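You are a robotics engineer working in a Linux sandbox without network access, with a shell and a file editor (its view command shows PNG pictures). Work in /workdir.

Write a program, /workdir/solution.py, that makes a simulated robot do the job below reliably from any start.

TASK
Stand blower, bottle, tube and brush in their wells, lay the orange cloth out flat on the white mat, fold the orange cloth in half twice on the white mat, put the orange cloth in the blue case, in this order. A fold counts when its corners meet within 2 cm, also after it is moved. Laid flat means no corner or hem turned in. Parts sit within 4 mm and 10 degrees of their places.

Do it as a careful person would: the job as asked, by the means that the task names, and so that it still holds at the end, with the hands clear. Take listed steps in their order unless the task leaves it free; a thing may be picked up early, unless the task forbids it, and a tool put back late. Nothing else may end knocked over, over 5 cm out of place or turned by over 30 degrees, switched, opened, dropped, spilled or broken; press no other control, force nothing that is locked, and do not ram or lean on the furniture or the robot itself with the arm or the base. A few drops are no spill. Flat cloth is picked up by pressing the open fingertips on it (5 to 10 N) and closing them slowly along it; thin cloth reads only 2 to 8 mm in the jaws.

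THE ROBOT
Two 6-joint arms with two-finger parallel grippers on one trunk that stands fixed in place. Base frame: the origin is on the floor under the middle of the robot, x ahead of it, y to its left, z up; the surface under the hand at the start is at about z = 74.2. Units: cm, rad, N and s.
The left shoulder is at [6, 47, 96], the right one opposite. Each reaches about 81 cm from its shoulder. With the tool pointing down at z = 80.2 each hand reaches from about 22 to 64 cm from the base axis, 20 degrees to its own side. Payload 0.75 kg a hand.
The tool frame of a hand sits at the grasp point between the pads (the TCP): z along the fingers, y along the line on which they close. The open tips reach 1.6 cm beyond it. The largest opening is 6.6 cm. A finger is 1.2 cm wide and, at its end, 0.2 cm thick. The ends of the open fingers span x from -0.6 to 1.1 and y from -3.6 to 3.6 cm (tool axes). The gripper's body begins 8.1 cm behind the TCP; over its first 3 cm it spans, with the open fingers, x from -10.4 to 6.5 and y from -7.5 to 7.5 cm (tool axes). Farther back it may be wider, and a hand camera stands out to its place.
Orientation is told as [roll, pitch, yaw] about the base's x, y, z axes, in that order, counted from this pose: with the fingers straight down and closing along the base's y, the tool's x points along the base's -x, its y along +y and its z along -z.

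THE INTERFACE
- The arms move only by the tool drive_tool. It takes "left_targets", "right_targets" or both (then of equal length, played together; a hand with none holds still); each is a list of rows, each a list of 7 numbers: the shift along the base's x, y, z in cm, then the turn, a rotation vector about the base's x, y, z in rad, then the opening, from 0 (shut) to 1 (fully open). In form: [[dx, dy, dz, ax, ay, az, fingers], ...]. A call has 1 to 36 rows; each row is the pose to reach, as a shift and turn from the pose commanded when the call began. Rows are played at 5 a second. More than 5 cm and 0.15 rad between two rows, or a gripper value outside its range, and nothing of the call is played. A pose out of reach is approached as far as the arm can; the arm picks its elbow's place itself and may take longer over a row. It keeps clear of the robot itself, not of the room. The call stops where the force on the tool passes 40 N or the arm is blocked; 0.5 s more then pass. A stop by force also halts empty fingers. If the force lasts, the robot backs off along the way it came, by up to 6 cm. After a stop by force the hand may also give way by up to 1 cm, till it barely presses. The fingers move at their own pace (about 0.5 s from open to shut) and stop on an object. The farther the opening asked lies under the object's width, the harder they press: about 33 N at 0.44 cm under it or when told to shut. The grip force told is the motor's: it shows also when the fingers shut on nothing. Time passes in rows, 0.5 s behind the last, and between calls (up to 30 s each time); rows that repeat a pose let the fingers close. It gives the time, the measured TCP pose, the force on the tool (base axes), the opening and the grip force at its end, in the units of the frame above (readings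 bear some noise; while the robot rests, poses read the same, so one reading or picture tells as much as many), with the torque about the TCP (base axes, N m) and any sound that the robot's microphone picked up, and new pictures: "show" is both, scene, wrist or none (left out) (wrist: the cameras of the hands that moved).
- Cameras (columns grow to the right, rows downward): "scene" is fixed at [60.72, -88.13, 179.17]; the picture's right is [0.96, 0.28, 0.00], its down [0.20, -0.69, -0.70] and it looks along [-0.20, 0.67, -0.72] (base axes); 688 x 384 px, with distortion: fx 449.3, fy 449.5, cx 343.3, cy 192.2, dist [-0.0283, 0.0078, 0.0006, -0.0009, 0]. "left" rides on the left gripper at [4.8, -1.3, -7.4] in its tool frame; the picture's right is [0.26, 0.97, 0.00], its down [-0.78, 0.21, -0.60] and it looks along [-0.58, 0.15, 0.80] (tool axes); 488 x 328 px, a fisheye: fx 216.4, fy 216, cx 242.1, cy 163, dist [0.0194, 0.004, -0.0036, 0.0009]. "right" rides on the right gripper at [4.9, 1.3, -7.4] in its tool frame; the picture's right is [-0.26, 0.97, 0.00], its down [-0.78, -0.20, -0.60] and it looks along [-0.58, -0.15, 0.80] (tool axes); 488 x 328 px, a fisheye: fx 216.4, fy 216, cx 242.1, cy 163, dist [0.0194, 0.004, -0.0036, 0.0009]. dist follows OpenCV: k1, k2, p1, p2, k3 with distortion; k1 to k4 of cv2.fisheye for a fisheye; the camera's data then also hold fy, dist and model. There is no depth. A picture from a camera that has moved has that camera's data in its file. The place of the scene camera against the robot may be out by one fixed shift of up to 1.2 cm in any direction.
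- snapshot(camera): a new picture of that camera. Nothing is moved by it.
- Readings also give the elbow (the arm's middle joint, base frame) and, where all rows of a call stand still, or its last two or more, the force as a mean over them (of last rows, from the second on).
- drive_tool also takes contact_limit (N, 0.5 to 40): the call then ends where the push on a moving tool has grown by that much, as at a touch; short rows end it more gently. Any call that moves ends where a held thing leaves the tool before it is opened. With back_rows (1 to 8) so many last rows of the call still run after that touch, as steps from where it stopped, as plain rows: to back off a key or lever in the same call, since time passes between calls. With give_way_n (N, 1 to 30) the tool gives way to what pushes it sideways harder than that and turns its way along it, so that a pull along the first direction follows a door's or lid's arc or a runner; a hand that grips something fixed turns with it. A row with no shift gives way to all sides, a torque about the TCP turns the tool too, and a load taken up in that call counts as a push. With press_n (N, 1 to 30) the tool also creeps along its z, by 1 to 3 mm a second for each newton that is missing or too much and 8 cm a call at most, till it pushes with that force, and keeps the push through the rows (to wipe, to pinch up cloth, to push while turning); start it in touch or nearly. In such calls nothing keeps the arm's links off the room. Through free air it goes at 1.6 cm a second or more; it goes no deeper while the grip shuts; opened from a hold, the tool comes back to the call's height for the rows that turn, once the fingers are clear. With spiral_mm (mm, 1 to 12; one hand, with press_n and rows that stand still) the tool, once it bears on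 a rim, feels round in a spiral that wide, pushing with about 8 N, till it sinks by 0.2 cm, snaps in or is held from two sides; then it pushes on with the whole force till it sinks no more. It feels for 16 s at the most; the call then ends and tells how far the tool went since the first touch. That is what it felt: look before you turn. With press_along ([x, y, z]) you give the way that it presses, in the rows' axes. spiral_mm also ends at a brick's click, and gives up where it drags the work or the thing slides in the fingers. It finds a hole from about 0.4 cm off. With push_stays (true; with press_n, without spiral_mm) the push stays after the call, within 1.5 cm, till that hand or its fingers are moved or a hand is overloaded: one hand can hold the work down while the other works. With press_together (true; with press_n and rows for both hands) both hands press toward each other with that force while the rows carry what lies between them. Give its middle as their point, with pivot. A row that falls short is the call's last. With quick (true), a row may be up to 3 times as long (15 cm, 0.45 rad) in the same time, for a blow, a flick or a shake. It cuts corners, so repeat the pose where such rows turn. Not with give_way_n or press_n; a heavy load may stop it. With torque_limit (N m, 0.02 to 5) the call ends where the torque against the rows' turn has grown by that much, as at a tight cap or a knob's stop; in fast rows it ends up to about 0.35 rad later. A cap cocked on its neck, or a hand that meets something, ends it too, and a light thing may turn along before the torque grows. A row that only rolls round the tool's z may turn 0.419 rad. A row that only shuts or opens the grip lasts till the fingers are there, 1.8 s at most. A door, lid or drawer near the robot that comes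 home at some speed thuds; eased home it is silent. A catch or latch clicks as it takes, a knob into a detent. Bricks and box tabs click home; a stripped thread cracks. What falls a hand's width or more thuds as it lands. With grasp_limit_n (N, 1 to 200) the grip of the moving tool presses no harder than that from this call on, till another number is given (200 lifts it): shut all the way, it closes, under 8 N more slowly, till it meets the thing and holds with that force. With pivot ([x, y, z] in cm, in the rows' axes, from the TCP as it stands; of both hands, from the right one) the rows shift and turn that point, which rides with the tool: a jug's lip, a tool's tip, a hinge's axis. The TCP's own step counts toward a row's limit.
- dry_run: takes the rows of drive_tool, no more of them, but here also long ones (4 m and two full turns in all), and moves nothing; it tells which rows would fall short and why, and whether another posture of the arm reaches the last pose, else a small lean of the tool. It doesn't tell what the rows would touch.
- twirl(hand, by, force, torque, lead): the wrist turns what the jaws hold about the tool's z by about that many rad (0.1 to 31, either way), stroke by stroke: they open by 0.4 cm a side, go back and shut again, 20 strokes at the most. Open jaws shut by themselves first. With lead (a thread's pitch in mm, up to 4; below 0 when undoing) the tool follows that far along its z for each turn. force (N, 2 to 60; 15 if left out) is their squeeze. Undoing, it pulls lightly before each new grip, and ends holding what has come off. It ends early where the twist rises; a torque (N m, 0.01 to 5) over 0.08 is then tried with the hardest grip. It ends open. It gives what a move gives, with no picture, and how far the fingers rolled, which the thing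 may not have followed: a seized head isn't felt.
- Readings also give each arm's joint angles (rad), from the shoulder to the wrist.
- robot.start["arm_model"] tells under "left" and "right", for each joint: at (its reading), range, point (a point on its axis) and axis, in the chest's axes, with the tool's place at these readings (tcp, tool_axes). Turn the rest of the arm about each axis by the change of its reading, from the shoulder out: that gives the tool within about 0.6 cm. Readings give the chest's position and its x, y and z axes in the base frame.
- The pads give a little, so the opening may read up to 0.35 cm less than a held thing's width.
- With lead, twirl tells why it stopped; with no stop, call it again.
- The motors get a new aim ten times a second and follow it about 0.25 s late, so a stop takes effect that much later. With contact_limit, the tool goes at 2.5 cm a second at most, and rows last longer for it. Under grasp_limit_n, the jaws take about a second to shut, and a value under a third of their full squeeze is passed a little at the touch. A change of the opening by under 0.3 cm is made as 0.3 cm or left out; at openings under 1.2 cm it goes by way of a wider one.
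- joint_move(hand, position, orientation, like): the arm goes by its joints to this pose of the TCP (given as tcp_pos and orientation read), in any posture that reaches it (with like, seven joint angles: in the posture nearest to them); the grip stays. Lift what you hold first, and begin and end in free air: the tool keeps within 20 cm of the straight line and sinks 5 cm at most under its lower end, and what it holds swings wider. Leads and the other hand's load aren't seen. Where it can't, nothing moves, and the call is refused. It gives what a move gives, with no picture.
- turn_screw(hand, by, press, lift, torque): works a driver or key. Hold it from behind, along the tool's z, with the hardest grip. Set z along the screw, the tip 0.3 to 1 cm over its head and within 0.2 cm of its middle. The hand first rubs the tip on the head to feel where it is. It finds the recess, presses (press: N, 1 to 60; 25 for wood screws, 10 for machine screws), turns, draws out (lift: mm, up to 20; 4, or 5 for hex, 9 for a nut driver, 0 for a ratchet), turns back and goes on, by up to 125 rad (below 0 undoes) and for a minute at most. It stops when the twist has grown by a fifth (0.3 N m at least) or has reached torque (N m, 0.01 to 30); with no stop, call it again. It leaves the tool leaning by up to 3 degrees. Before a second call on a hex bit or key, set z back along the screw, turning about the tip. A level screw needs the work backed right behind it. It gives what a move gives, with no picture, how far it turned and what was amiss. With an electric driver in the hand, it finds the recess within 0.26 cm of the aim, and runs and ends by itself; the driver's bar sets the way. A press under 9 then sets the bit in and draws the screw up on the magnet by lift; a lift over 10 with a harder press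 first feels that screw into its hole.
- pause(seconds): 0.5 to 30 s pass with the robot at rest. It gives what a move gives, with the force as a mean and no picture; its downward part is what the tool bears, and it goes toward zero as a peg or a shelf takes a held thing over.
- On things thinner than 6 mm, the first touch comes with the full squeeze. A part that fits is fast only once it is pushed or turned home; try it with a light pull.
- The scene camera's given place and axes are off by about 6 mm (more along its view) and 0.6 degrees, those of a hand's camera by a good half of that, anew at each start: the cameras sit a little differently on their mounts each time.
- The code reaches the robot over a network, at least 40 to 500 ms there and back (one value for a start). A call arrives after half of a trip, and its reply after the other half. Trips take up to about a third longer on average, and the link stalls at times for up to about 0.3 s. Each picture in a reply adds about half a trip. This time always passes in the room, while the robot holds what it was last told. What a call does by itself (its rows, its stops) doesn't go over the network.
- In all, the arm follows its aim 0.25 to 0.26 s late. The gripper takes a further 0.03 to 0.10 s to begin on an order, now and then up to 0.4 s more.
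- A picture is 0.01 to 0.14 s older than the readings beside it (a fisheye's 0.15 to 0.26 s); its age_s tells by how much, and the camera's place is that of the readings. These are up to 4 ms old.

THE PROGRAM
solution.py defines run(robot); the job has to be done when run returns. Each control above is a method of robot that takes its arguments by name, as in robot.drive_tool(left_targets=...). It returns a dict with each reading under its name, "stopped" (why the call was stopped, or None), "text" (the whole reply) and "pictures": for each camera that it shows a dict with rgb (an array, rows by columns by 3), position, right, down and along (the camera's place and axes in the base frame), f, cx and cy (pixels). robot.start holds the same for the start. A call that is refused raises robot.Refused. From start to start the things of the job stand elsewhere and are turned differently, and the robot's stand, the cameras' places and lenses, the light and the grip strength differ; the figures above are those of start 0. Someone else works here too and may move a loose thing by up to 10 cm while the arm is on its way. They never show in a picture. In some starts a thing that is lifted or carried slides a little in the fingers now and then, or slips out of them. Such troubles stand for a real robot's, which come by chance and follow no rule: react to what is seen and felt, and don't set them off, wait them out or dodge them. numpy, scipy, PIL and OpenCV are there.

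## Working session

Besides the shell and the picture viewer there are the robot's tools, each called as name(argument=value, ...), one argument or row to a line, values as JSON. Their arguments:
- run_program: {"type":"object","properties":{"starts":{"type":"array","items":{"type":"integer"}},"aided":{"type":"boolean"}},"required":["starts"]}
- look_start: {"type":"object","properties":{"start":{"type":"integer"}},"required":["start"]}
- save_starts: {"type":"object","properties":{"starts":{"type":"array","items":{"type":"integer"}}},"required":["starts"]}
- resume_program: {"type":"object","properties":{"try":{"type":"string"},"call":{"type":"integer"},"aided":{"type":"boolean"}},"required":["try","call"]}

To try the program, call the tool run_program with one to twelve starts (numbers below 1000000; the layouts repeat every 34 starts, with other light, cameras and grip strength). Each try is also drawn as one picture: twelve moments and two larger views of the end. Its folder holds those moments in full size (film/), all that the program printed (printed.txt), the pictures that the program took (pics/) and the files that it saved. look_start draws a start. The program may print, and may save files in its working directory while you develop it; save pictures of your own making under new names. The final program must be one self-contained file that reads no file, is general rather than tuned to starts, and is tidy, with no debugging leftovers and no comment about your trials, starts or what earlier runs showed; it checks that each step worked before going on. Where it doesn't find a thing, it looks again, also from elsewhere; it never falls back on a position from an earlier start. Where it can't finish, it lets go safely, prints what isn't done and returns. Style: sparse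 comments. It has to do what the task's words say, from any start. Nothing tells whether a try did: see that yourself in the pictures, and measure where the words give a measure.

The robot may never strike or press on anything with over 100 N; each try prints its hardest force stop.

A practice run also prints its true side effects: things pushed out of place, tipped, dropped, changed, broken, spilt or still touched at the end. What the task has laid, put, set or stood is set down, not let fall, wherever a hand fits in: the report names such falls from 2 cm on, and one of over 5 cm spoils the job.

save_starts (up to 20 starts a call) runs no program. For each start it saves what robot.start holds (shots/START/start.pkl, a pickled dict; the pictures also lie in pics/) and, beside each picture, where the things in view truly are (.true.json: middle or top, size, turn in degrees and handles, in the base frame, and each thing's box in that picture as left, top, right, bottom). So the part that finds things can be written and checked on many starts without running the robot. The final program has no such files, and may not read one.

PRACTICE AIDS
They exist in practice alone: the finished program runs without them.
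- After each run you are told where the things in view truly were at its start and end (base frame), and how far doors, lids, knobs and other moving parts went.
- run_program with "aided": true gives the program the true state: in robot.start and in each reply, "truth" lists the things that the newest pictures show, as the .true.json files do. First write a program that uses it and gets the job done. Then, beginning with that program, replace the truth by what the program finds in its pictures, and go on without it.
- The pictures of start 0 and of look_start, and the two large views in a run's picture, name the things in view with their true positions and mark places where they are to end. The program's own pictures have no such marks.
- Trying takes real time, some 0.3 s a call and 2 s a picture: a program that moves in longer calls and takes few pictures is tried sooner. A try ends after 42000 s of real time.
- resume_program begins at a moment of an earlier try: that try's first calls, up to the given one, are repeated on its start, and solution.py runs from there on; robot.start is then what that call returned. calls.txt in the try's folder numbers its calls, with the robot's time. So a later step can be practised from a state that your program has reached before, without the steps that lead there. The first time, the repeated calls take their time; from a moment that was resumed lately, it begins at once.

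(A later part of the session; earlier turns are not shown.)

View /workdir/v/a.png

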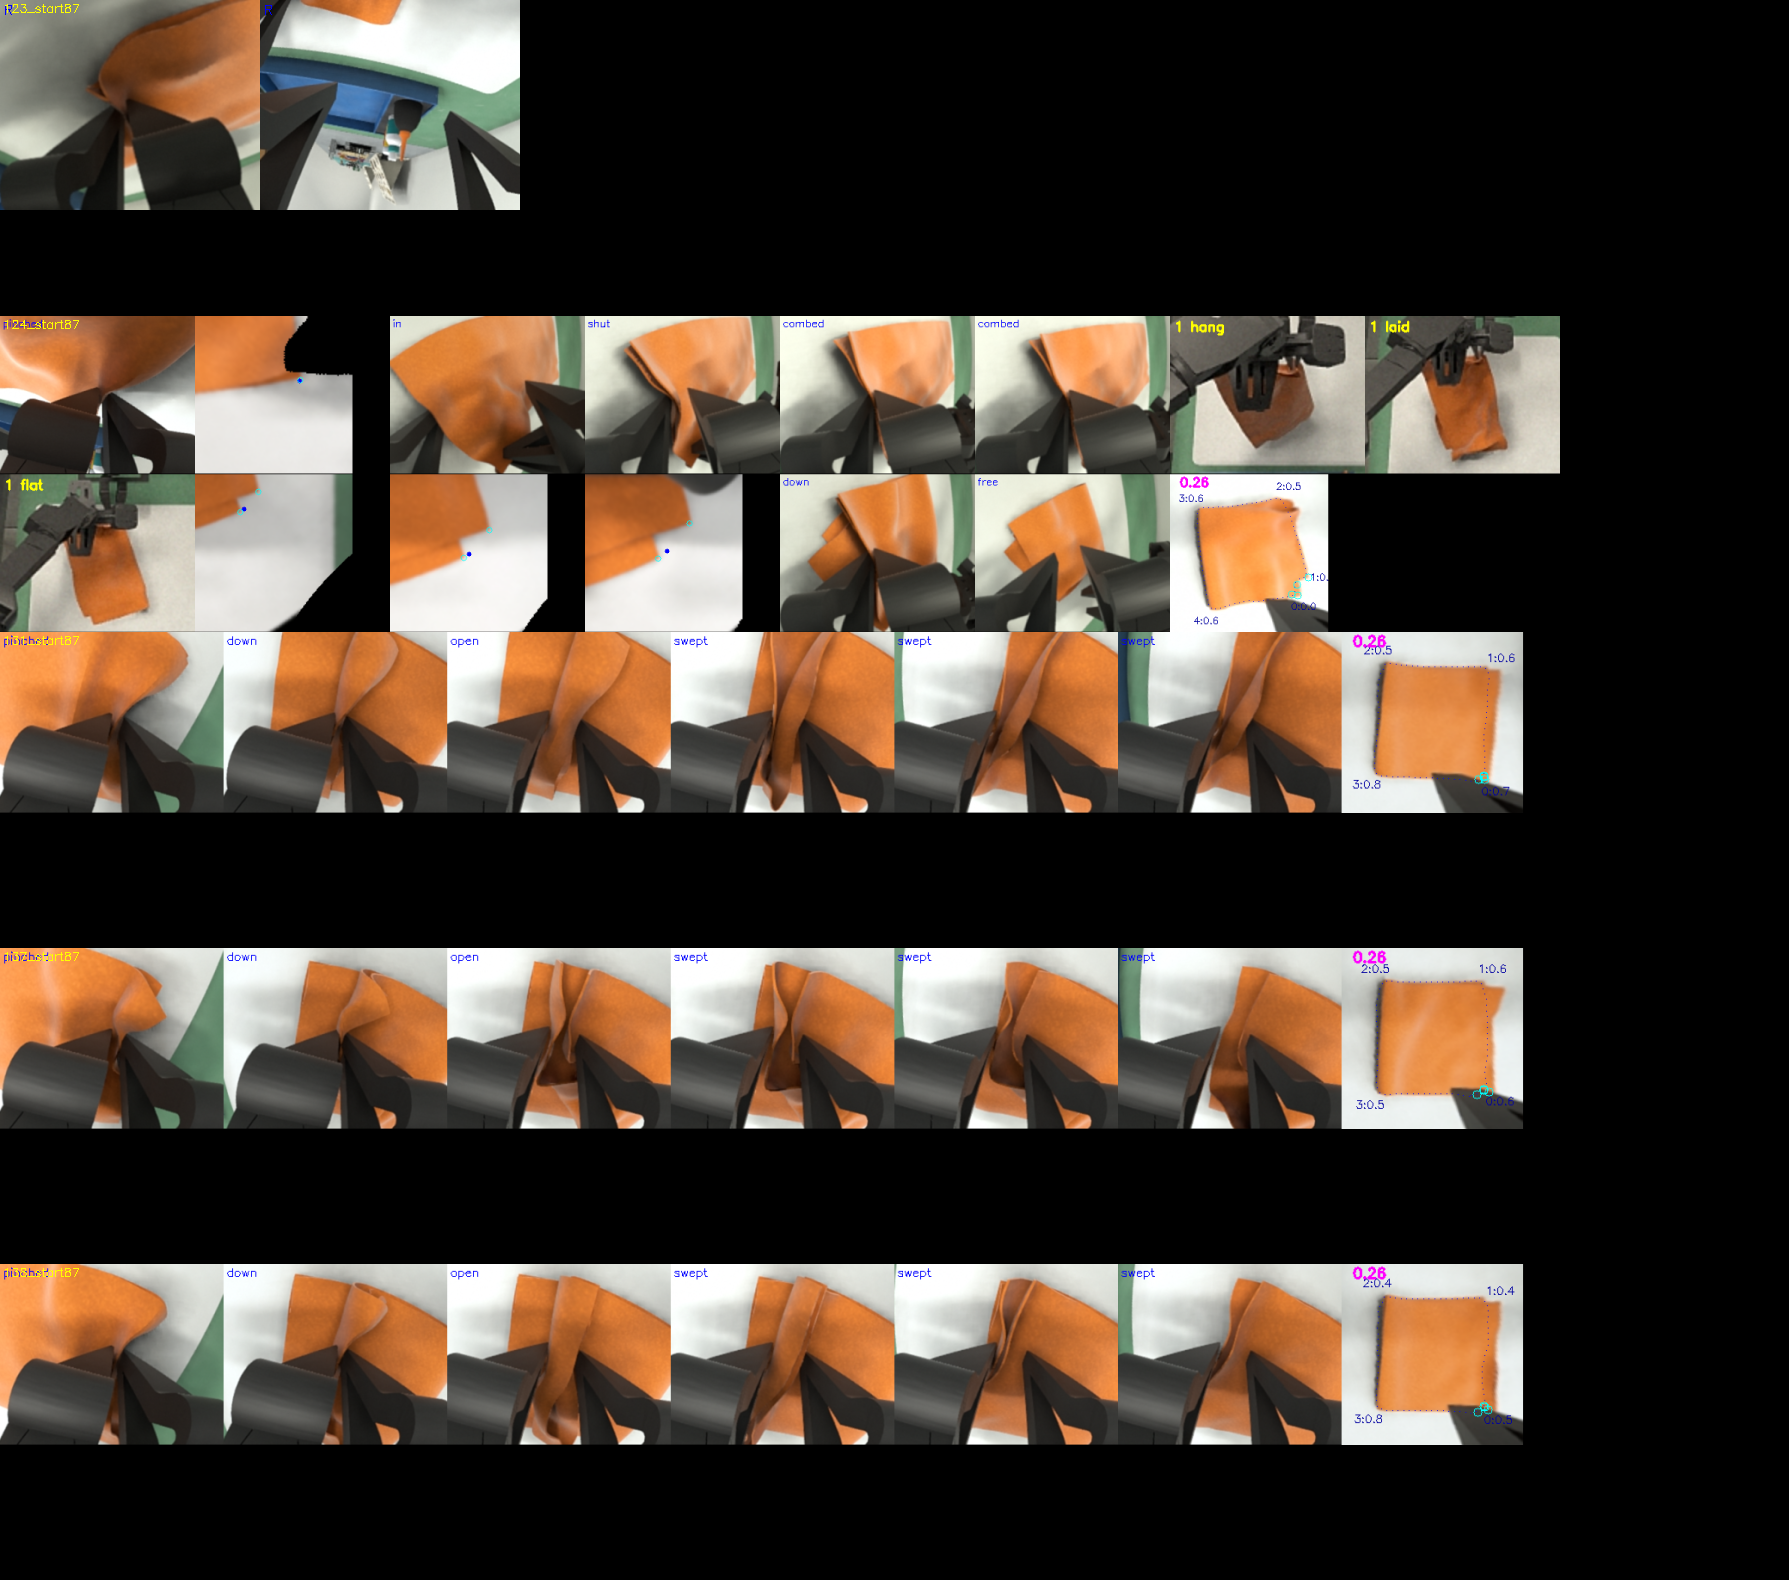

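```bash
cd /workdir; ls; wc -l src/*; cat build.sh; cat src/g_fold.py
```

```text
both.py
brief.sh
build.sh
cal1.pkl
cal1.py
cal13.pkl
cal2.py
cam0.py
chain.py
cloth.py
dev.py
e1.py
e10.py
e11.py
e12.py
e13.py
e14.py
e15.py
e16.py
e17.py
e18.py
e19.py
e2.py
e20.py
e21.py
e22.py
e23.py
e24.py
e25.py
e26.py
e27.py
e28.py
e29.py
e3.py
e30.py
e31.py
e32.py
e33.py
e34.py
e35.py
e36.py
e37.py
e38.py
e39.py
e4.py
e40.py
e41.py
e42.py
e43.py
e44.py
e45.py
e46.py
e47.py
e48.py
e49.py
e5.py
e50.py
e51.py
e52.py
e53.py
e54.py
e55.py
e56.py
e57.py
e58.py
e59.py
e6.py
e60.py
e61.py
e62.py
e63.py
e64.py
e65.py
e66.py
e67.py
e68.py
e69.py
e7.py
e70.py
e8.py
e9.py
ed.py
full.py
kin0.py
last.sh
lib.py
many.py
mont.py
multi.py
notes.py
pics
queue.json
runs
shots
show.sh
solution.py
src
src_bak1
src_bak10
src_bak11
src_bak12
src_bak13
src_bak14
src_bak2
src_bak3
src_bak4
src_bak5
src_bak6
src_bak7
src_bak8
src_bak9
start0
steps.py
t.py
t10.py
t11.py
t12.py
t13.py
t14.py
t15.py
t16.py
t17.py
t2.py
t20.py
t21.py
t22.py
t3.py
t4.py
t5.py
t6.py
t7.py
t8.py
t9.py
v
      0 src/__pycache__
    659 src/a_core.py
     86 src/b_survey.py
    227 src/c_things.py
    502 src/d_items.py
    130 src/e_outline.py
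    427 src/f_cloth.py
    119 src/g_fold.py
     67 src/h_job.py
     15 src/z_run.py
   2232 total
#!/bin/bash
# usage: build.sh [experiment.py]
cd /workdir
if [ -n "$1" ]; then cat src/[a-y]_*.py dev.py "$1" > solution.py; else cat src/[a-z]_*.py | grep -v "#D$" > solution.py; fi
cat src/[a-y]_*.py dev.py > lib.py
python3 -c "import ast;ast.parse(open('solution.py').read())"


# ---------------------------------------------------------------- folding the cloth and putting it away

class Folder(Spreader):
    def __init__(self, robot):
        super().__init__(robot)
        self.creased = False

    def first_fold(self, outline):
        """The cloth is hung from its middle line and laid down, which lines the halves up by itself."""
        near_right, far_right, far_left, near_left = outline.quad()
        middles = (near_left + far_left) / 2, (near_right + far_right) / 2
        across, way = unit(middles[0] - middles[1]), self.mat.R[:, 0]
        grips = {arm: Grip(middle - 2 * arm.side * across, bearing(across) - arm.side * np.pi / 2, 4.0) for arm, middle in zip(self.arms, middles)}
        if not all(self.can_take(arm, grip) for arm, grip in grips.items()):
            raise OutOfReach("the cloth's sides are out of reach")
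        self.hover(grips)
        self.pinch(grips)
        self.cloth_at = self.mat.point(self.hem_line() + 7.3, 3.3)
        first, end = (self.left.tip + self.right.tip) / 2, self.cloth_at + 6 * way
        offsets = {arm: 0.98 * at_height(arm.tip - first, 0.0) for arm in grips}
        turn = wrap(bearing(way) + np.pi / 2 - bearing(across))

        def along(*places, **options):
            self.draw({arm: [(at_height(point, MAT_Z + z) + rot(UP * share * turn) @ offsets[arm], grip.closing + share * turn)
                             for point, z, share in places] for arm, grip in grips.items()}, step=1.5, **options)

        along((first, 17, 0), (end - 20 * way, 17, 1), rest=4)
        along(*[(end - back * way, z, 1) for back, z in ((18.4, 14), (14, 11), (4, 4), (0, 1.1))])
        self.release(dict.fromkeys(grips, 4 * way))
        self.creased, self.misses = False, 0

    def crease(self, outline):
        """Both hands stroke the first fold flat, from its middle to its ends."""
        near_right, far_right, far_left, _ = outline.quad()
        middle, across = (far_right + far_left) / 2 + 0.8 * unit(near_right - far_right), unit(far_left - far_right)
        grips = {arm: Grip(middle + 3 * arm.side * across, bearing(across) - arm.side * np.pi / 2, 0.0, lean=-0.6 * arm.side * across)
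                 for arm in self.arms}
        if not all(self.can_take(arm, grip) for arm, grip in grips.items()):
            raise OutOfReach("the fold is out of reach")
        log("  gap", arms_gap({arm: grip.pose for arm, grip in grips.items()}))  #D
        self.hover(grips)
        self.touch_down(grips, 6)
        tell(self, "on fold"); snap(self, "on fold")  #D
        self.bear_down({arm: [(run * arm.side * across, 0.0) for run in np.linspace(0.8, 11, 14)] for arm in grips}, 6)
        tell(self, "creased"); snap(self, "creased")  #D
        self.lift_off(grips)
        self.creased = True

    def hem_line(self):
        """Where on the mat the hems are to lie: within the left hand's reach, and with room for the right one beside the wells."""
        return np.clip(32 - self.mat.centre[0], -18, -10.5)

    def take_edge(self, arm, loose, closed, along, flap, thickness):
        """Takes an open edge this far along from its loose corners: the outer finger pushes all layers up against the inner one."""
        way, width = unit(closed - loose), flap + 1.3
        inward = arm.side * np.cross(way, UP)
        grip = Grip(loose + along * way + (flap - width / 2) * inward, bearing(way) + np.pi / 2, width, width / 2 * inward,
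                    slope=-0.06 * arm.side)
        if not self.can_take(arm, grip):
            raise OutOfReach("the cloth's edge is out of reach")
        self.hover({arm: grip})
        self.pinch({arm: grip}, press=5, squeeze=200, thickness=thickness)
        tell(self, "pinched"); wide(self, "pinched", arm)  #D
        return grip, inward

    def second_fold(self, outline):
        """The left hand carries the half's left end over to the right one, and strokes the edge down there."""
        arm, (near_right, far_right, far_left, near_left) = self.left, outline.quad()
        grip, way = self.take_edge(arm, near_left, far_left, 5.8, 3.4, 0.2)
        first, last = at_height(arm.tip, MAT_Z + 0.3), near_right + 6.6 * unit(far_right - near_right) - 5 * way + 1.2 * UP
        self.cloth_at = last - 2.5 * way

        def poses(points):
            return [arm.leaning(point, grip.closing, np.outer(np.linspace(0, 0.9, 90), way))[0] for point in points]

        self.follow({arm: poses(first + (1 - np.cos(angle)) / 2 * (last - first) + 9 * np.sin(angle) * UP
                                for angle in np.linspace(0.1, np.pi, 26))})
        tell(self, "down"); wide(self, "down", arm); log("  lean", arm.pose[1][:, 2])  #D
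        self.fingers({arm: 0.3}, grasp_limit_n=200)
        self.follow({arm: [(p + abs(R[2, 1]) * UP, R) for p, R in poses(last + run * way for run in range(1, 6))]})
        tell(self, "swept"); wide(self, "swept", arm)  #D
        self.lift_off([arm])
        tell(self, "FOLDED")  #D

    def in_case(self, outline):
        return np.abs(self.case.local(outline.points)[:, :2]).max() < Case.HALF

    def stow(self, outline):
        """The open edge is turned up against the inner finger, and by it the cloth is drawn in over the case's wall."""
        arm, (loose, closed, _, _), back = self.right, outline.quad(), self.case.R[:, 1]
        flap, along = ((4.0, 6.2), (4.5, 7.0), (4.2, 5.5))[self.misses % 3]
        grip, inward = self.take_edge(arm, loose, closed, along, flap, 0.25)
        pinched = arm.pose
        self.draw({arm: [(arm.tip + 3 * inward + 5 * UP, grip.closing)]}, step=1.2, rest=3, leans={arm: 0.25 * inward})
        view = self.look(arm)
        beneath = [loose + x * unit(closed - loose) + y * inward for x in range(0, 8) for y in (2, 2.5, 3)]
        tell(self, "raised"); wide(self, "raised", arm); log("  beneath", np.mean(is_orange(sample(view.colours(), view.project(beneath)))))  #D
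        if np.mean(is_orange(sample(view.colours(), view.project(beneath)))) > 0.6:
            self.misses += 1
            self.go(arm, (pinched[0] + 0.5 * UP, pinched[1]), step=1)
            self.unpinch({arm: grip})
            tell(self, "back")  #D
            raise Lost("a layer has stayed on the mat")
        rough = Case.guess(self.scene(), self.mat)
        log("  case off", rough and rough.place - self.case.place)  #D
        if rough and norm(rough.centre - self.case.centre) > 2:
            self.place_case(rough)
        places = (2, 16), (4.5, 11), (7, 9), (12, 5)
        if V.get("drag"): places = (-5, 7.5), (0, 8.5), (5, 8), (12, 5.5)  #D
        self.draw({arm: [(at_height(arm.tip, MAT_Z + places[0][1]), grip.closing)]}, step=1.2)
        self.cloth_at = self.case.point(0, 0, Case.FLOOR)
        for places, lean in (places, 0.0), ([(15, 0.8)], 0.4):
            self.draw({arm: [(self.case.point(along - 7.5, Case.HALF - way, Case.FLOOR + z), bearing(back)) for way, z in places]},
                      step=1.2, leans={arm: lean * back})
        tell(self, "in"); wide(self, "in", arm)  #D
        self.release({arm: UP - 3.3 * back}, {arm: lean * back})
        tell(self, "STOWED")  #Dwc: src/__pycache__: Is a directory
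```

```bash
cd /workdir; cat src/f_cloth.py
```

```text
# ---------------------------------------------------------------- handling cloth

FOREARM = 30.3
HAND_BALLS = np.array([(-8, 0, -11, 2.5), (-4, 0, -11, 2.5), (4.5, 0, -9, 2.5), (0, 5, -10.5, 2.5), (0, -5, -10.5, 2.5),
                       (0, 0, -12, 3.5), (0, 0, -18, 4), (0, 0, -4.5, 2.5), (0, 0, -1, 1.5)])


def arms_gap(poses):
    """How near the two hands come to each other, or to the other's forearm."""
    balls = []
    for arm, (p, R) in poses.items():
        wrist = p + R @ TIP - HAND_LENGTH * R[:, 2]
        out = wrist - arm.shoulder
        elbow = wrist - out / 2 + np.sqrt(max(FOREARM**2 - out @ out / 4, 0)) * unit(np.cross(out, np.cross(UP, out)))
        balls.append(np.r_[np.c_[p + HAND_BALLS[:, :3] @ R.T, HAND_BALLS[:, 3]], np.linspace([*wrist, 4.5], [*elbow, 4.5], 9)])
    a, b = balls
    return np.min(norm(a[:, None, :3] - b[:, :3]) - a[:, 3:] - b[:, 3])


class Grip:
    """Where the open fingertips come down on the cloth, the bearing on which they close, and how they shift meanwhile."""

    def __init__(self, point, closing, width, drift=np.zeros(3), lean=np.zeros(3), slope=0.0):
        self.point, self.closing, self.width = at_height(point, MAT_Z), closing, width
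        self.drift, self.lean, self.slope = drift, lean, slope
        self.pose = None


class ClothHands(ItemHands):
    """Looks at the cloth, pinches it and lets go of it."""

    def __init__(self, robot):
        super().__init__(robot)
        self.cloth_at = self.outline = None
        self.misses = 0
        self.wary = True

    def cloth_views(self, centre, height, dip):
        """Pictures from two sides, by both hands where both get there."""
        poses = {arm: self.viewpoint(arm, centre, height, -arm.side * np.pi / 2 - bearing(centre - arm.shoulder), 0.7, dip)
                 for arm in self.arms if abs(centre[1]) < 22}
        if poses and None not in poses.values() and arms_gap(poses) > 2:
            self.move({arm: [arm.raised(arm.pose, 86 - arm.pose[0][2]), pose] for arm, pose in poses.items()},
                      dict.fromkeys(poses, 1.0), step=3.5, rest=2)
            return [self.look(arm) for arm in self.arms]
        arm = min(self.arms, key=lambda arm: norm(centre - arm.shoulder))
        return [view for swing in (0.6, -0.6) if (view := self.look_at(arm, centre, height - 5, swing + dip - 0.37))]

    def see_cloth(self, height=37.0):
        places = [self.cloth_at] + [self.mat.point(x, y) for x, y in ((-8, 35), (0, 0), (12, 35), (-5, -30))]
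        for centre in [place for place in places if place is not None]:
            try:
                outline = Outline(self.cloth_views(centre, height, 0.37), centre)
                if norm((outline.centre - centre)[:2]) > 9:
                    outline = Outline(self.cloth_views(outline.centre, height, 0.37), outline.centre)
                if not outline.whole:
                    outline = Outline(outline.views + self.cloth_views(outline.centre, height, 0.62), outline.centre)
            except Lost:
                continue
            self.cloth_at, self.outline = outline.centre, outline
            note(self, outline)  #D
            return outline
        raise Trouble("the cloth is nowhere to be seen")

    def can_take(self, arm, grip):
        pose = grip.pose = (arm.level_hand if grip.width else arm.hand)(grip.point, grip.closing, grip.lean)
        return (bool(pose) and self.room(pose) > 1 and hand_gap(pose, grip.width, self.obstacles()) > 0.5
                and arm.reaches(pose, (pose[0] + 5 * UP, pose[1])))

    def bear_down(self, rows, press=4, **options):
        """Plays rows of (shift, opening) while the fingertips press on the table."""
        targets = {arm.name + "_targets": [[*map(float, shift), 0.0, 0.0, 0.0, float(grip)] for shift, grip in steps]
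                   for arm, steps in rows.items()}
        for arm, steps in rows.items():
            arm.grip = steps[-1][1]
        return self.call("drive_tool", **targets, press_n=press, press_along=[0, 0, -1], **options)["stopped"]

    def land(self, arms, press=4):
        for _ in range(5):
            before = {arm: arm.tip[2] for arm in arms}
            self.bear_down({arm: [(np.zeros(3), arm.grip)] * 4 for arm in arms}, press)
            if all(before[arm] - arm.tip[2] < 0.04 or arm.force[2] > press + 1.5 for arm in arms):
                break

    def hover(self, grips):
        """Brings the hands over their grips and sees whether the cloth is still there."""
        if len(grips) == 1:
            self.take_turn(*grips)
        goals = {arm: arm.raised(grip.pose, 10) for arm, grip in grips.items()}
        ways = [arm.sweep(arm.pose, goal, np.linspace(0.1, 0.9, 9)) for arm, goal in goals.items()]
        if len(grips) == 2 and min(arms_gap(dict(zip(goals, poses))) for poses in zip(*ways)) < 1.5:
            self.park(*grips)
            self.move({arm: [(arm.shoulder + (aside := rot(0.4 * arm.side * UP)) @ (p - arm.shoulder) + 5 * UP, aside @ R)]
                       for arm, (p, R) in goals.items()}, step=3)
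        self.move({arm: [goal] for arm, goal in goals.items()}, dict.fromkeys(grips, 1.0), step=3)
        self.wary = not (self.wary and any(self.outline.moved_in(self.look(arm)) for arm in grips))
        if not self.wary:
            raise Lost("the cloth is not where it was")

    def touch_down(self, grips, press, within=1.0):
        """Presses the fingertips, both bearing alike, on the cloth."""
        tips = {arm: grip.point + abs(grip.slope) * grip.width / 2 * UP for arm, grip in grips.items()}
        axes = {arm: rot(grip.slope * heading(grip.closing - np.pi / 2)) @ grip.pose[1] for arm, grip in grips.items()}

        def above(height):
            return {arm: [(tips[arm] + height * UP - axes[arm] @ TIP, axes[arm])] for arm in grips}

        for _ in range(3):
            self.move(above(2.5), {arm: grip.width / FULL_OPEN for arm, grip in grips.items()}, step=2)
            self.move(above(0.5), step=1.2)
            self.land(grips, press)
            miss = {arm: at_height(arm.tip - grip.point, 0.0) for arm, grip in grips.items()}
            log("  down", *[np.r_[miss[a][:2], slope(a), a.tip[2], a.force[2]] for a in grips])  #D
            tilt = {arm: (arm.slope - grip.slope) * (grip.width > 0) for arm, grip in grips.items()}
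            if all(abs(tilt[arm]) < 0.014 + 0.15 * abs(grip.slope) and norm(miss[arm]) < within for arm, grip in grips.items()):
                return
            for arm in grips:
                tips[arm] = tips[arm] - 0.8 * miss[arm]
                axes[arm] = rot(0.8 * tilt[arm] * np.cross(UP, axes[arm][:, 1])) @ axes[arm]

    def pinch(self, grips, press=4, squeeze=15, thickness=0.07, within=0.4):
        self.touch_down(grips, press, within)
        shares = np.r_[np.linspace(0, 1, 7)[1:], 1, 1]
        for _ in range(4):
            gaps = {arm: arm.opening * (arm.opening > 1.2) for arm in grips}
            stopped = self.bear_down({arm: [(s * gaps[arm] / grip.width * grip.drift, (1 - s) * gaps[arm] / FULL_OPEN) for s in shares]
                                      for arm, grip in grips.items()}, press, grasp_limit_n=squeeze)
            log("  closing", stopped, [(a.opening, self.reading[a.name + "_grasp_force"]) for a in grips])  #D
            if not stopped:
                break
        self.call("pause", seconds=1.0)
        rel(self, "  pinched")  #D
        if any(arm.opening < thickness for arm in grips):
            self.misses += 1
            self.unpinch(grips)
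            raise Lost("the cloth did not come between the fingers")

    def unpinch(self, grips):
        """Opens the fingers on the table, so that they draw the pinched place smooth again."""
        self.land(grips, 3)
        shares = np.r_[np.linspace(0, 1, 7)[1:], 1]
        rows = {}
        for arm, grip in grips.items():
            back = -rot(UP * (arm.closing - grip.closing)) @ grip.drift
            rows[arm] = [(s * back, s * grip.width / FULL_OPEN) for s in shares]
        self.bear_down(rows, 3, grasp_limit_n=200)
        self.lift_off(grips)

    def lift_off(self, arms):
        self.move({arm: [(arm.pose[0] + 1.5 * UP, arm.pose[1]), arm.raised(arm.pose, 6)] for arm in arms}, step=1.5)

    def release(self, sweeps, leans=None):
        """Opens a little and smooths the pinched place down along each hand's sweep."""
        self.fingers(dict.fromkeys(sweeps, 0.3), grasp_limit_n=200)
        self.trace({arm: [(arm.tip + sweep + rise * UP, arm.closing) for rise in (0, 7)] for arm, sweep in sweeps.items()},
                   step=1.0, leans=leans)

    def draw(self, routes, **options):
        """Moves hands that hold cloth."""
        stopped = self.trace(routes, **options)
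        if stopped or any(arm.opening < 0.04 for arm in routes):
            log("  draw", stopped, [a.opening for a in routes])  #D
            raise Lost("the cloth has slipped")

    def drop_safely(self):
        """Lays down on the mat whatever cloth is still in a hand."""
        holding = [arm for arm in self.arms if arm.grip == 0 and arm.opening > 0.04]
        empty = [arm for arm in self.arms if arm not in holding]
        if empty:
            self.park(*empty)
            self.fingers(dict.fromkeys(empty, 1.0), grasp_limit_n=200)
        if holding:
            middle = np.mean([arm.tip for arm in holding], 0)
            high = max(middle[2], MAT_Z + 14)
            for x, y in ((-8, 2), (-2, 8), (0, 14)):
                place = self.mat.point(x, y * sum(arm.side for arm in holding), 1.5)
                stations = at_height(middle, high), at_height(place, high), place
                with contextlib.suppress(OutOfReach):
                    self.trace({arm: [(arm.tip + station - middle, arm.closing) for station in stations] for arm in holding})
                    break
            else:
                self.move({arm: [(at_height(arm.pose[0], high), arm.pose[1])]
                           + [arm.radial_hand(self.mat.point(-5, 12 * arm.side, z)) for z in (14, 1.5)] for arm in holding})
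            self.fingers(dict.fromkeys(holding, 0.6), grasp_limit_n=200)
            self.lift_off(holding)
            self.cloth_at = self.mat.point(-4, 0)


# ---------------------------------------------------------------- spreading the cloth

# a swing that throws the hanging cloth out behind the hands: how far they are short of their goal, and how high
SWING = (19, 31.5), (31, 31.5), (20, 25), (15, 15), (11, 11), (6, 7)
RAISING = (8, 0), (20, 0.3), (28, 0.65), (33, 1)


class Hang:
    """Where both hands are while the cloth hangs between them, to be laid down away from the robot (way 1) or towards it (-1)."""

    def __init__(self, mat, grips, turns, way):
        self.mat, self.grips, self.turns, self.way = mat, grips, turns, way
        left, right = (grip.point + grip.drift for grip in grips.values())
        self.first, self.half = (left + right) / 2, norm(left - right) / 2 - 0.5
        self.skew, self.aside = wrap(bearing(left - right) - np.pi / 2 - mat.yaw), 0.0

    def at(self, x, z, share=1.0):
        """Each hand's point and closing, this share of the way from the grips to a hem held at x across the mat."""
        centre = at_height(self.first + share * (self.mat.point(x, self.aside) - self.first), MAT_Z + z)
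        across = heading(self.mat.yaw + np.pi / 2 + (1 - share) * self.skew)
        places = {}
        for arm, grip in self.grips.items():
            inset = 1.3 + (grip.width - 0.6) * np.cos(grip.closing + self.turns[arm] - self.mat.yaw) ** 2
            places[arm] = (centre + arm.side * self.half * across - share * self.way * inset * self.mat.R[:, 0],
                           grip.closing + share * self.turns[arm])
        return places

    def poses(self, *place):
        return {arm: arm.hand(*hold) for arm, hold in self.at(*place).items()}

    def keep_off(self, balls, end):
        """Shifts the lay to the left till the right hand stays clear of these balls."""
        arm = [*self.grips][1]
        for self.aside in np.arange(0, 8, 0.5):
            holds = [(self.at(end - back * self.way, z)[arm], out) for back, z, out in ((11, 9, 0), (6, 6, 0), (0, 0, 3))]
            if all(hand_gap(arm.hand(point - out * self.mat.R[:, 1], closing), 4.0, balls) > 0 for (point, closing), out in holds):
                return

    def gap(self):
        return min(arms_gap({arm: grip.pose for arm, grip in self.grips.items()}), arms_gap(self.poses(-16, 0)) - 4 * (self.half > 10.5),
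                   *[arms_gap(self.poses(0, z, share)) for z, share in RAISING])


class Spreader(ClothHands):
    """Hangs the cloth by its likeliest corners and lays it down, again and again, till it lies flat."""

    def __init__(self, robot):
        super().__init__(robot)
        self.stale = 0  # how often a nearly flat cloth has been laid again without being turned
        self.strokes = np.zeros(4)

    def corner_grips(self, arm, outline, vertex, toward):
        """Ways to pinch a vertex. Cloth rises in a fold when the fingers close along a hem; on the bias it only shrinks."""
        width = 3.6 + 0.7 * (self.misses % 3)
        grips = []
        for way in sorted(vertex.ways, key=lambda way: -way @ toward, reverse=self.misses % 2 == 1):
            inward = np.cross(UP, way) * np.sign(cross(vertex.outward, way))
            point = vertex.point + (width / 2 + 0.7 + 1.3 / np.tan(np.clip(vertex.angle, 0.7, 1.8))) * way + 1.3 * inward
            grips += [Grip(point, bearing(way) + flip, width, width / 2 * way) for flip in (0, np.pi)]
        for skew in np.arange(1, 13) * np.pi / 6 + np.pi / 3:
            grips.append(Grip(vertex.point - 3.4 * vertex.outward, bearing(vertex.outward) + skew, 5.2))
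        for rank, grip in enumerate(grips):
            grip.rank = min(rank // 2, 3)
            if outline.depth(grip.point)[0] > 0.6 and self.case.gap(grip.point) > 4 and self.can_take(arm, grip):
                yield grip

    @staticmethod
    def twist(arm, point, closing):
        return wrap(closing - np.pi / 2 - bearing(point - arm.shoulder))

    def turns_freely(self, arm, grip, stations):
        """Whether the wrist can follow to these (point, turn)."""
        start = self.twist(arm, grip.point, grip.closing) + bearing(grip.point - arm.shoulder)
        return all(abs(start + turn - bearing(point - arm.shoulder)) < 2.65 for point, turn in [(grip.point, 0)] + stations)

    def drape(self, outline, vertex):
        """The left hand hangs the cloth by one corner and draws it out across the mat; gives whether it could."""
        arm = self.left
        end = next((p for y in np.arange(-11, 10) if norm(((p := self.mat.point(-6, y)) - arm.shoulder)[:2]) < 66), self.mat.point(-6, 10))
        start = self.mat.point(-6, min(self.mat.local(end)[1] + 55, 47))
        turn = wrap(self.mat.yaw - np.pi / 2 - bearing(vertex.outward))
        for grip, turn in itertools.product(self.corner_grips(arm, outline, vertex, -vertex.outward), (turn, turn - 2 * np.pi * np.sign(turn))):
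            early = turn - np.clip(turn, -1, 1)
            if self.turns_freely(arm, grip, [(start, early), (end, turn)]):
                break
        else:
            return False
        log("drape", outline.vertices.index(vertex), grip.rank, self.mat.local(grip.point), grip.closing, turn)  #D
        self.hover({arm: grip})
        self.pinch({arm: grip})
        early, late, way = grip.closing + early, grip.closing + turn, unit(end - start)
        self.draw({arm: [(grip.point + 12 * UP, grip.closing), (start + 42 * UP, early)]}, step=2.5)
        self.cloth_at = end - 17 * way
        self.draw({arm: [(start + 4 * way + 36 * UP, early), (start + 22 * way + 25 * UP, late),
                         (end - 7 * way + 4 * UP, late), (end + 0.6 * UP, late)]})
        self.unpinch({arm: grip})
        return True

    def lay_plan(self, outline, a, b):
        """How the left hand takes vertex a and the right hand b, or None."""
        line = b.point - a.point
        turn = wrap(self.mat.yaw - np.pi / 2 - bearing(line))
        if abs(turn) > 1.9:
            return None
        way = -np.sign(cross(line, outline.centre - a.point))
        options, turns = [], {}
        for arm, vertex in zip(self.arms, (a, b)):
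            turns[arm] = turn + np.clip(wrap(self.mat.yaw + np.arctan2(arm.side, way) - bearing(vertex.outward) - turn), -1.2, 1.2)
            stations = [(self.mat.point(x, 11 * arm.side), turns[arm]) for x in (-20, 15)]
            options.append([grip for grip in self.corner_grips(arm, outline, vertex, arm.side * line) if self.turns_freely(arm, grip, stations)][:4])
        hangs = [Hang(self.mat, dict(zip(self.arms, grips)), turns, way) for grips in itertools.product(*options)]
        return min([hang for hang in hangs if hang.gap() > 1.5], default=None,
                   key=lambda hang: sum(grip.rank for grip in hang.grips.values()) - 0.1 * min(hang.gap(), 8))

    def lay(self, hang, taut):
        """Swings the cloth out and lays it down. The hands come down inwards, which keeps the held corners from turning
        under, and then open on the mat while they draw the hem straight."""
        def along(*places, **options):
            self.draw({arm: [hang.at(*place)[arm] for place in places] for arm in self.arms}, **options)

        grips, way, across = hang.grips, hang.way, self.mat.R[:, 1]
        self.hover(grips)
        self.pinch(grips)
        self.cloth_at = self.mat.centre
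        along(*[(0, z, share) for z, share in RAISING])
        while hang.half < 17 and not taut:
            hang.half += 0.6
            along((0, 33), step=0.5)
            reached, pull = (self.left.tip - self.right.tip) @ across / 2, (self.right.force - self.left.force) @ across / 2
            log("   pull", hang.half, reached, pull)  #D
            if pull > 9 or (pull > 3 and reached < hang.half - 0.25):
                hang.half = reached - 0.5
                break
        near, far = max(STAND_X + 4.5 - self.mat.centre[0], -28), min(66.5 - self.mat.centre[0], FAR_WALL - 9)
        end = min(15, far - 1) if way > 0 else -16
        hang.keep_off(self.obstacles(), end)
        along((end - 7 * way, 31.5), rest=4)
        swing = [hang.poses(np.clip(end - back * way, near, far), z) for back, z in SWING]
        self.follow({arm: [poses[arm] for poses in swing] for arm in grips}, rest=0, quick=True)
        along((end - 2 * way, 4), (end, 2.8))
        hang.half -= np.clip((arms_gap(hang.poses(end, 0)) - 1) / 2, 0, 2)
        along((end, 0.6), step=0.8)
        self.land(grips, 2)
        self.bear_down({arm: [(5 * share * arm.side * across, min(1, 1.5 * share) * grip.width / FULL_OPEN)
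                              for share in np.r_[np.linspace(0.1, 1, 10), 1]] for arm, grip in grips.items()}, 2, grasp_limit_n=200)
        self.lift_off(grips)

    def haul(self, outline):
        """Lifts the cloth by any place that a hand can take and brings it to the mat."""
        inside = outline.grid.xy[::14, ::14][outline.mask[::14, ::14]]
        places = sorted(at_height(inside, MAT_Z), key=lambda place: norm(place - outline.centre))
        for place, arm, swing in itertools.product(places, self.arms, (0, 0.7, -0.7, 1.4, -1.4)):
            grip = Grip(place, bearing(place - arm.shoulder) + np.pi / 2 + swing, 5.0)
            if outline.depth(place)[0] > 2 and self.can_take(arm, grip) and hand_gap(grip.pose, grip.width, self.case.spheres()) > 0.5:
                log("haul", arm.name, place)  #D
                self.hover({arm: grip})
                self.pinch({arm: grip}, press=7)
                self.draw({arm: [(place + 32 * UP, grip.closing)]})
                return self.drop_safely()
        raise Trouble("the cloth is out of reach")

    def stroke_starts(self, arm, corner, outward, inward):
        """Where the shut fingers can come down near a corner to draw it outward along a hem."""
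        for inset, roll in itertools.product((1.0, 2.2, 3.5, 5.0), (0, np.pi / 2, -np.pi / 2)):
            closing = bearing(corner - arm.shoulder) + np.pi / 2 + roll
            start, end = (Grip(corner + inset * inward - back * outward, closing, 0.0) for back in (3.5, 1.0))
            if self.can_take(arm, start) and self.can_take(arm, end):
                start.pose = max(start.pose, end.pose, key=lambda pose: pose[1][2, 2])
                yield start

    def short_hem(self, outline):
        """The side that most needs drawing straight, or None."""
        dents = outline.dents()[0]
        need = SIDE - outline.sides() + np.maximum(dents, np.roll(dents, -1)) / 2 - self.strokes
        return np.argmax(need + [0, 0.5, 0, 0.5] * (need > 1.1)) if need.max() > 1.1 else None

    def smooth(self, outline):
        """Both hands press on the ends of a hem that lies short, draw it straight and brush its corners down."""
        side, corners = self.short_hem(outline), outline.quad()
        self.strokes[side] += 1
        ends = dict(zip(self.arms, corners[list(((0, 1), (2, 1), (2, 3), (3, 0))[side])]))
        middle = sum(ends.values()) / 2
        ways, inward = {arm: unit(end - middle) for arm, end in ends.items()}, unit(corners.mean(0) - middle)
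        pairs = itertools.product(*[self.stroke_starts(arm, end, ways[arm], inward) for arm, end in ends.items()])
        grips = next((dict(zip(ends, pair)) for pair in pairs if arms_gap({arm: grip.pose for arm, grip in zip(ends, pair)}) > 2), None)
        log("  stroke", side, grips and [((g.point - middle) @ inward, np.arccos(-g.pose[1][2, 2])) for g in grips.values()])  #D
        if not grips:
            self.strokes[side] = 9
            return
        self.hover(grips)
        self.touch_down(grips, 2)
        run = (SIDE - outline.sides()[side]) / 2 + 1.3
        self.bear_down({arm: [(share * run * ways[arm], 0.0) for share in np.r_[np.linspace(0.2, 1, 5), 1, 1]] for arm in grips}, 4)
        tell(self, "drawn")  #D
        self.trace({arm: [(arm.tip + 0.6 * UP, arm.closing)] for arm in grips})
        offs = {arm: Grip(end + (run + 1) * ways[arm] - inward, arm.closing, 0.0) for arm, end in ends.items()}
        if all(self.can_take(arm, off) for arm, off in offs.items()):
            self.trace({arm: [(at_height(point, MAT_Z + 0.4), arm.closing) for point in (arm.tip, off.point)] for arm, off in offs.items()}, step=1.0)
            tell(self, "brushed")  #D
        self.lift_off(grips)

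    def pair_score(self, outline, a, b):
        """How much is to be gained by holding two vertices, and whether they are seen to be the ends of a straight hem."""
        line = b.point - a.point
        apart = norm(line)
        in_line = min(max(way @ line for way in a.ways), -min(way @ line for way in b.ways)) > 0.96 * apart
        hem = in_line and abs(apart - SIDE) < 2
        depths = cross(unit(line), outline.grid.xy[outline.mask] - a.point[:2])
        beyond = np.mean(depths > 0)
        score = (a.score + 0.15) * (b.score + 0.15) * np.exp(-abs(apart - SIDE) / 15 - min(beyond, 1 - beyond) / 0.25)
        if hem:
            # the swing opens what is turned in at the far end, but not along the sides
            filled = np.sum(np.abs(depths) < 24) * outline.grid.step**2 / (24 * SIDE)
            score *= 3 + 6 * min(filled, 1) ** 10
        if apart > SIDE + 2 and outline.area > 380:
            score *= 0.25
        if abs(line @ self.mat.R[:, 1]) > 0.7 * apart:
            score *= 0.3**self.stale
        return score * (1 if beyond > 0.5 else 2), hem

    def spread_once(self, outline):
        self.strokes = np.zeros(4)
        couples = [(a, b) for a, b in itertools.permutations(outline.vertices, 2) if norm(a.point - b.point) > 15 and outline.area > 260]
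        for (score, hem), a, b in sorted([(self.pair_score(outline, a, b), a, b) for a, b in couples], key=lambda option: -option[0][0]):
            hang = self.lay_plan(outline, a, b)
            if hang:
                log("lay", outline.vertices.index(a), outline.vertices.index(b), score, hem, [g.rank for g in hang.grips.values()], hang.skew, hang.way, self.stale)  #D
                if self.stale == 3:
                    hang.way = -hang.way
                self.lay(hang, hem)
                self.stale = (self.stale + 1) % 4 if outline.area > 650 and abs(hang.skew) < 0.8 else 0
                return
        vertices = outline.vertices if self.case.gap(outline.centre) > 0 else []
        for vertex in sorted(vertices, key=lambda v: -(v.score + 0.2) * norm(v.point - outline.centre) ** 2):
            if self.drape(outline, vertex):
                return
        self.haul(outline)
```

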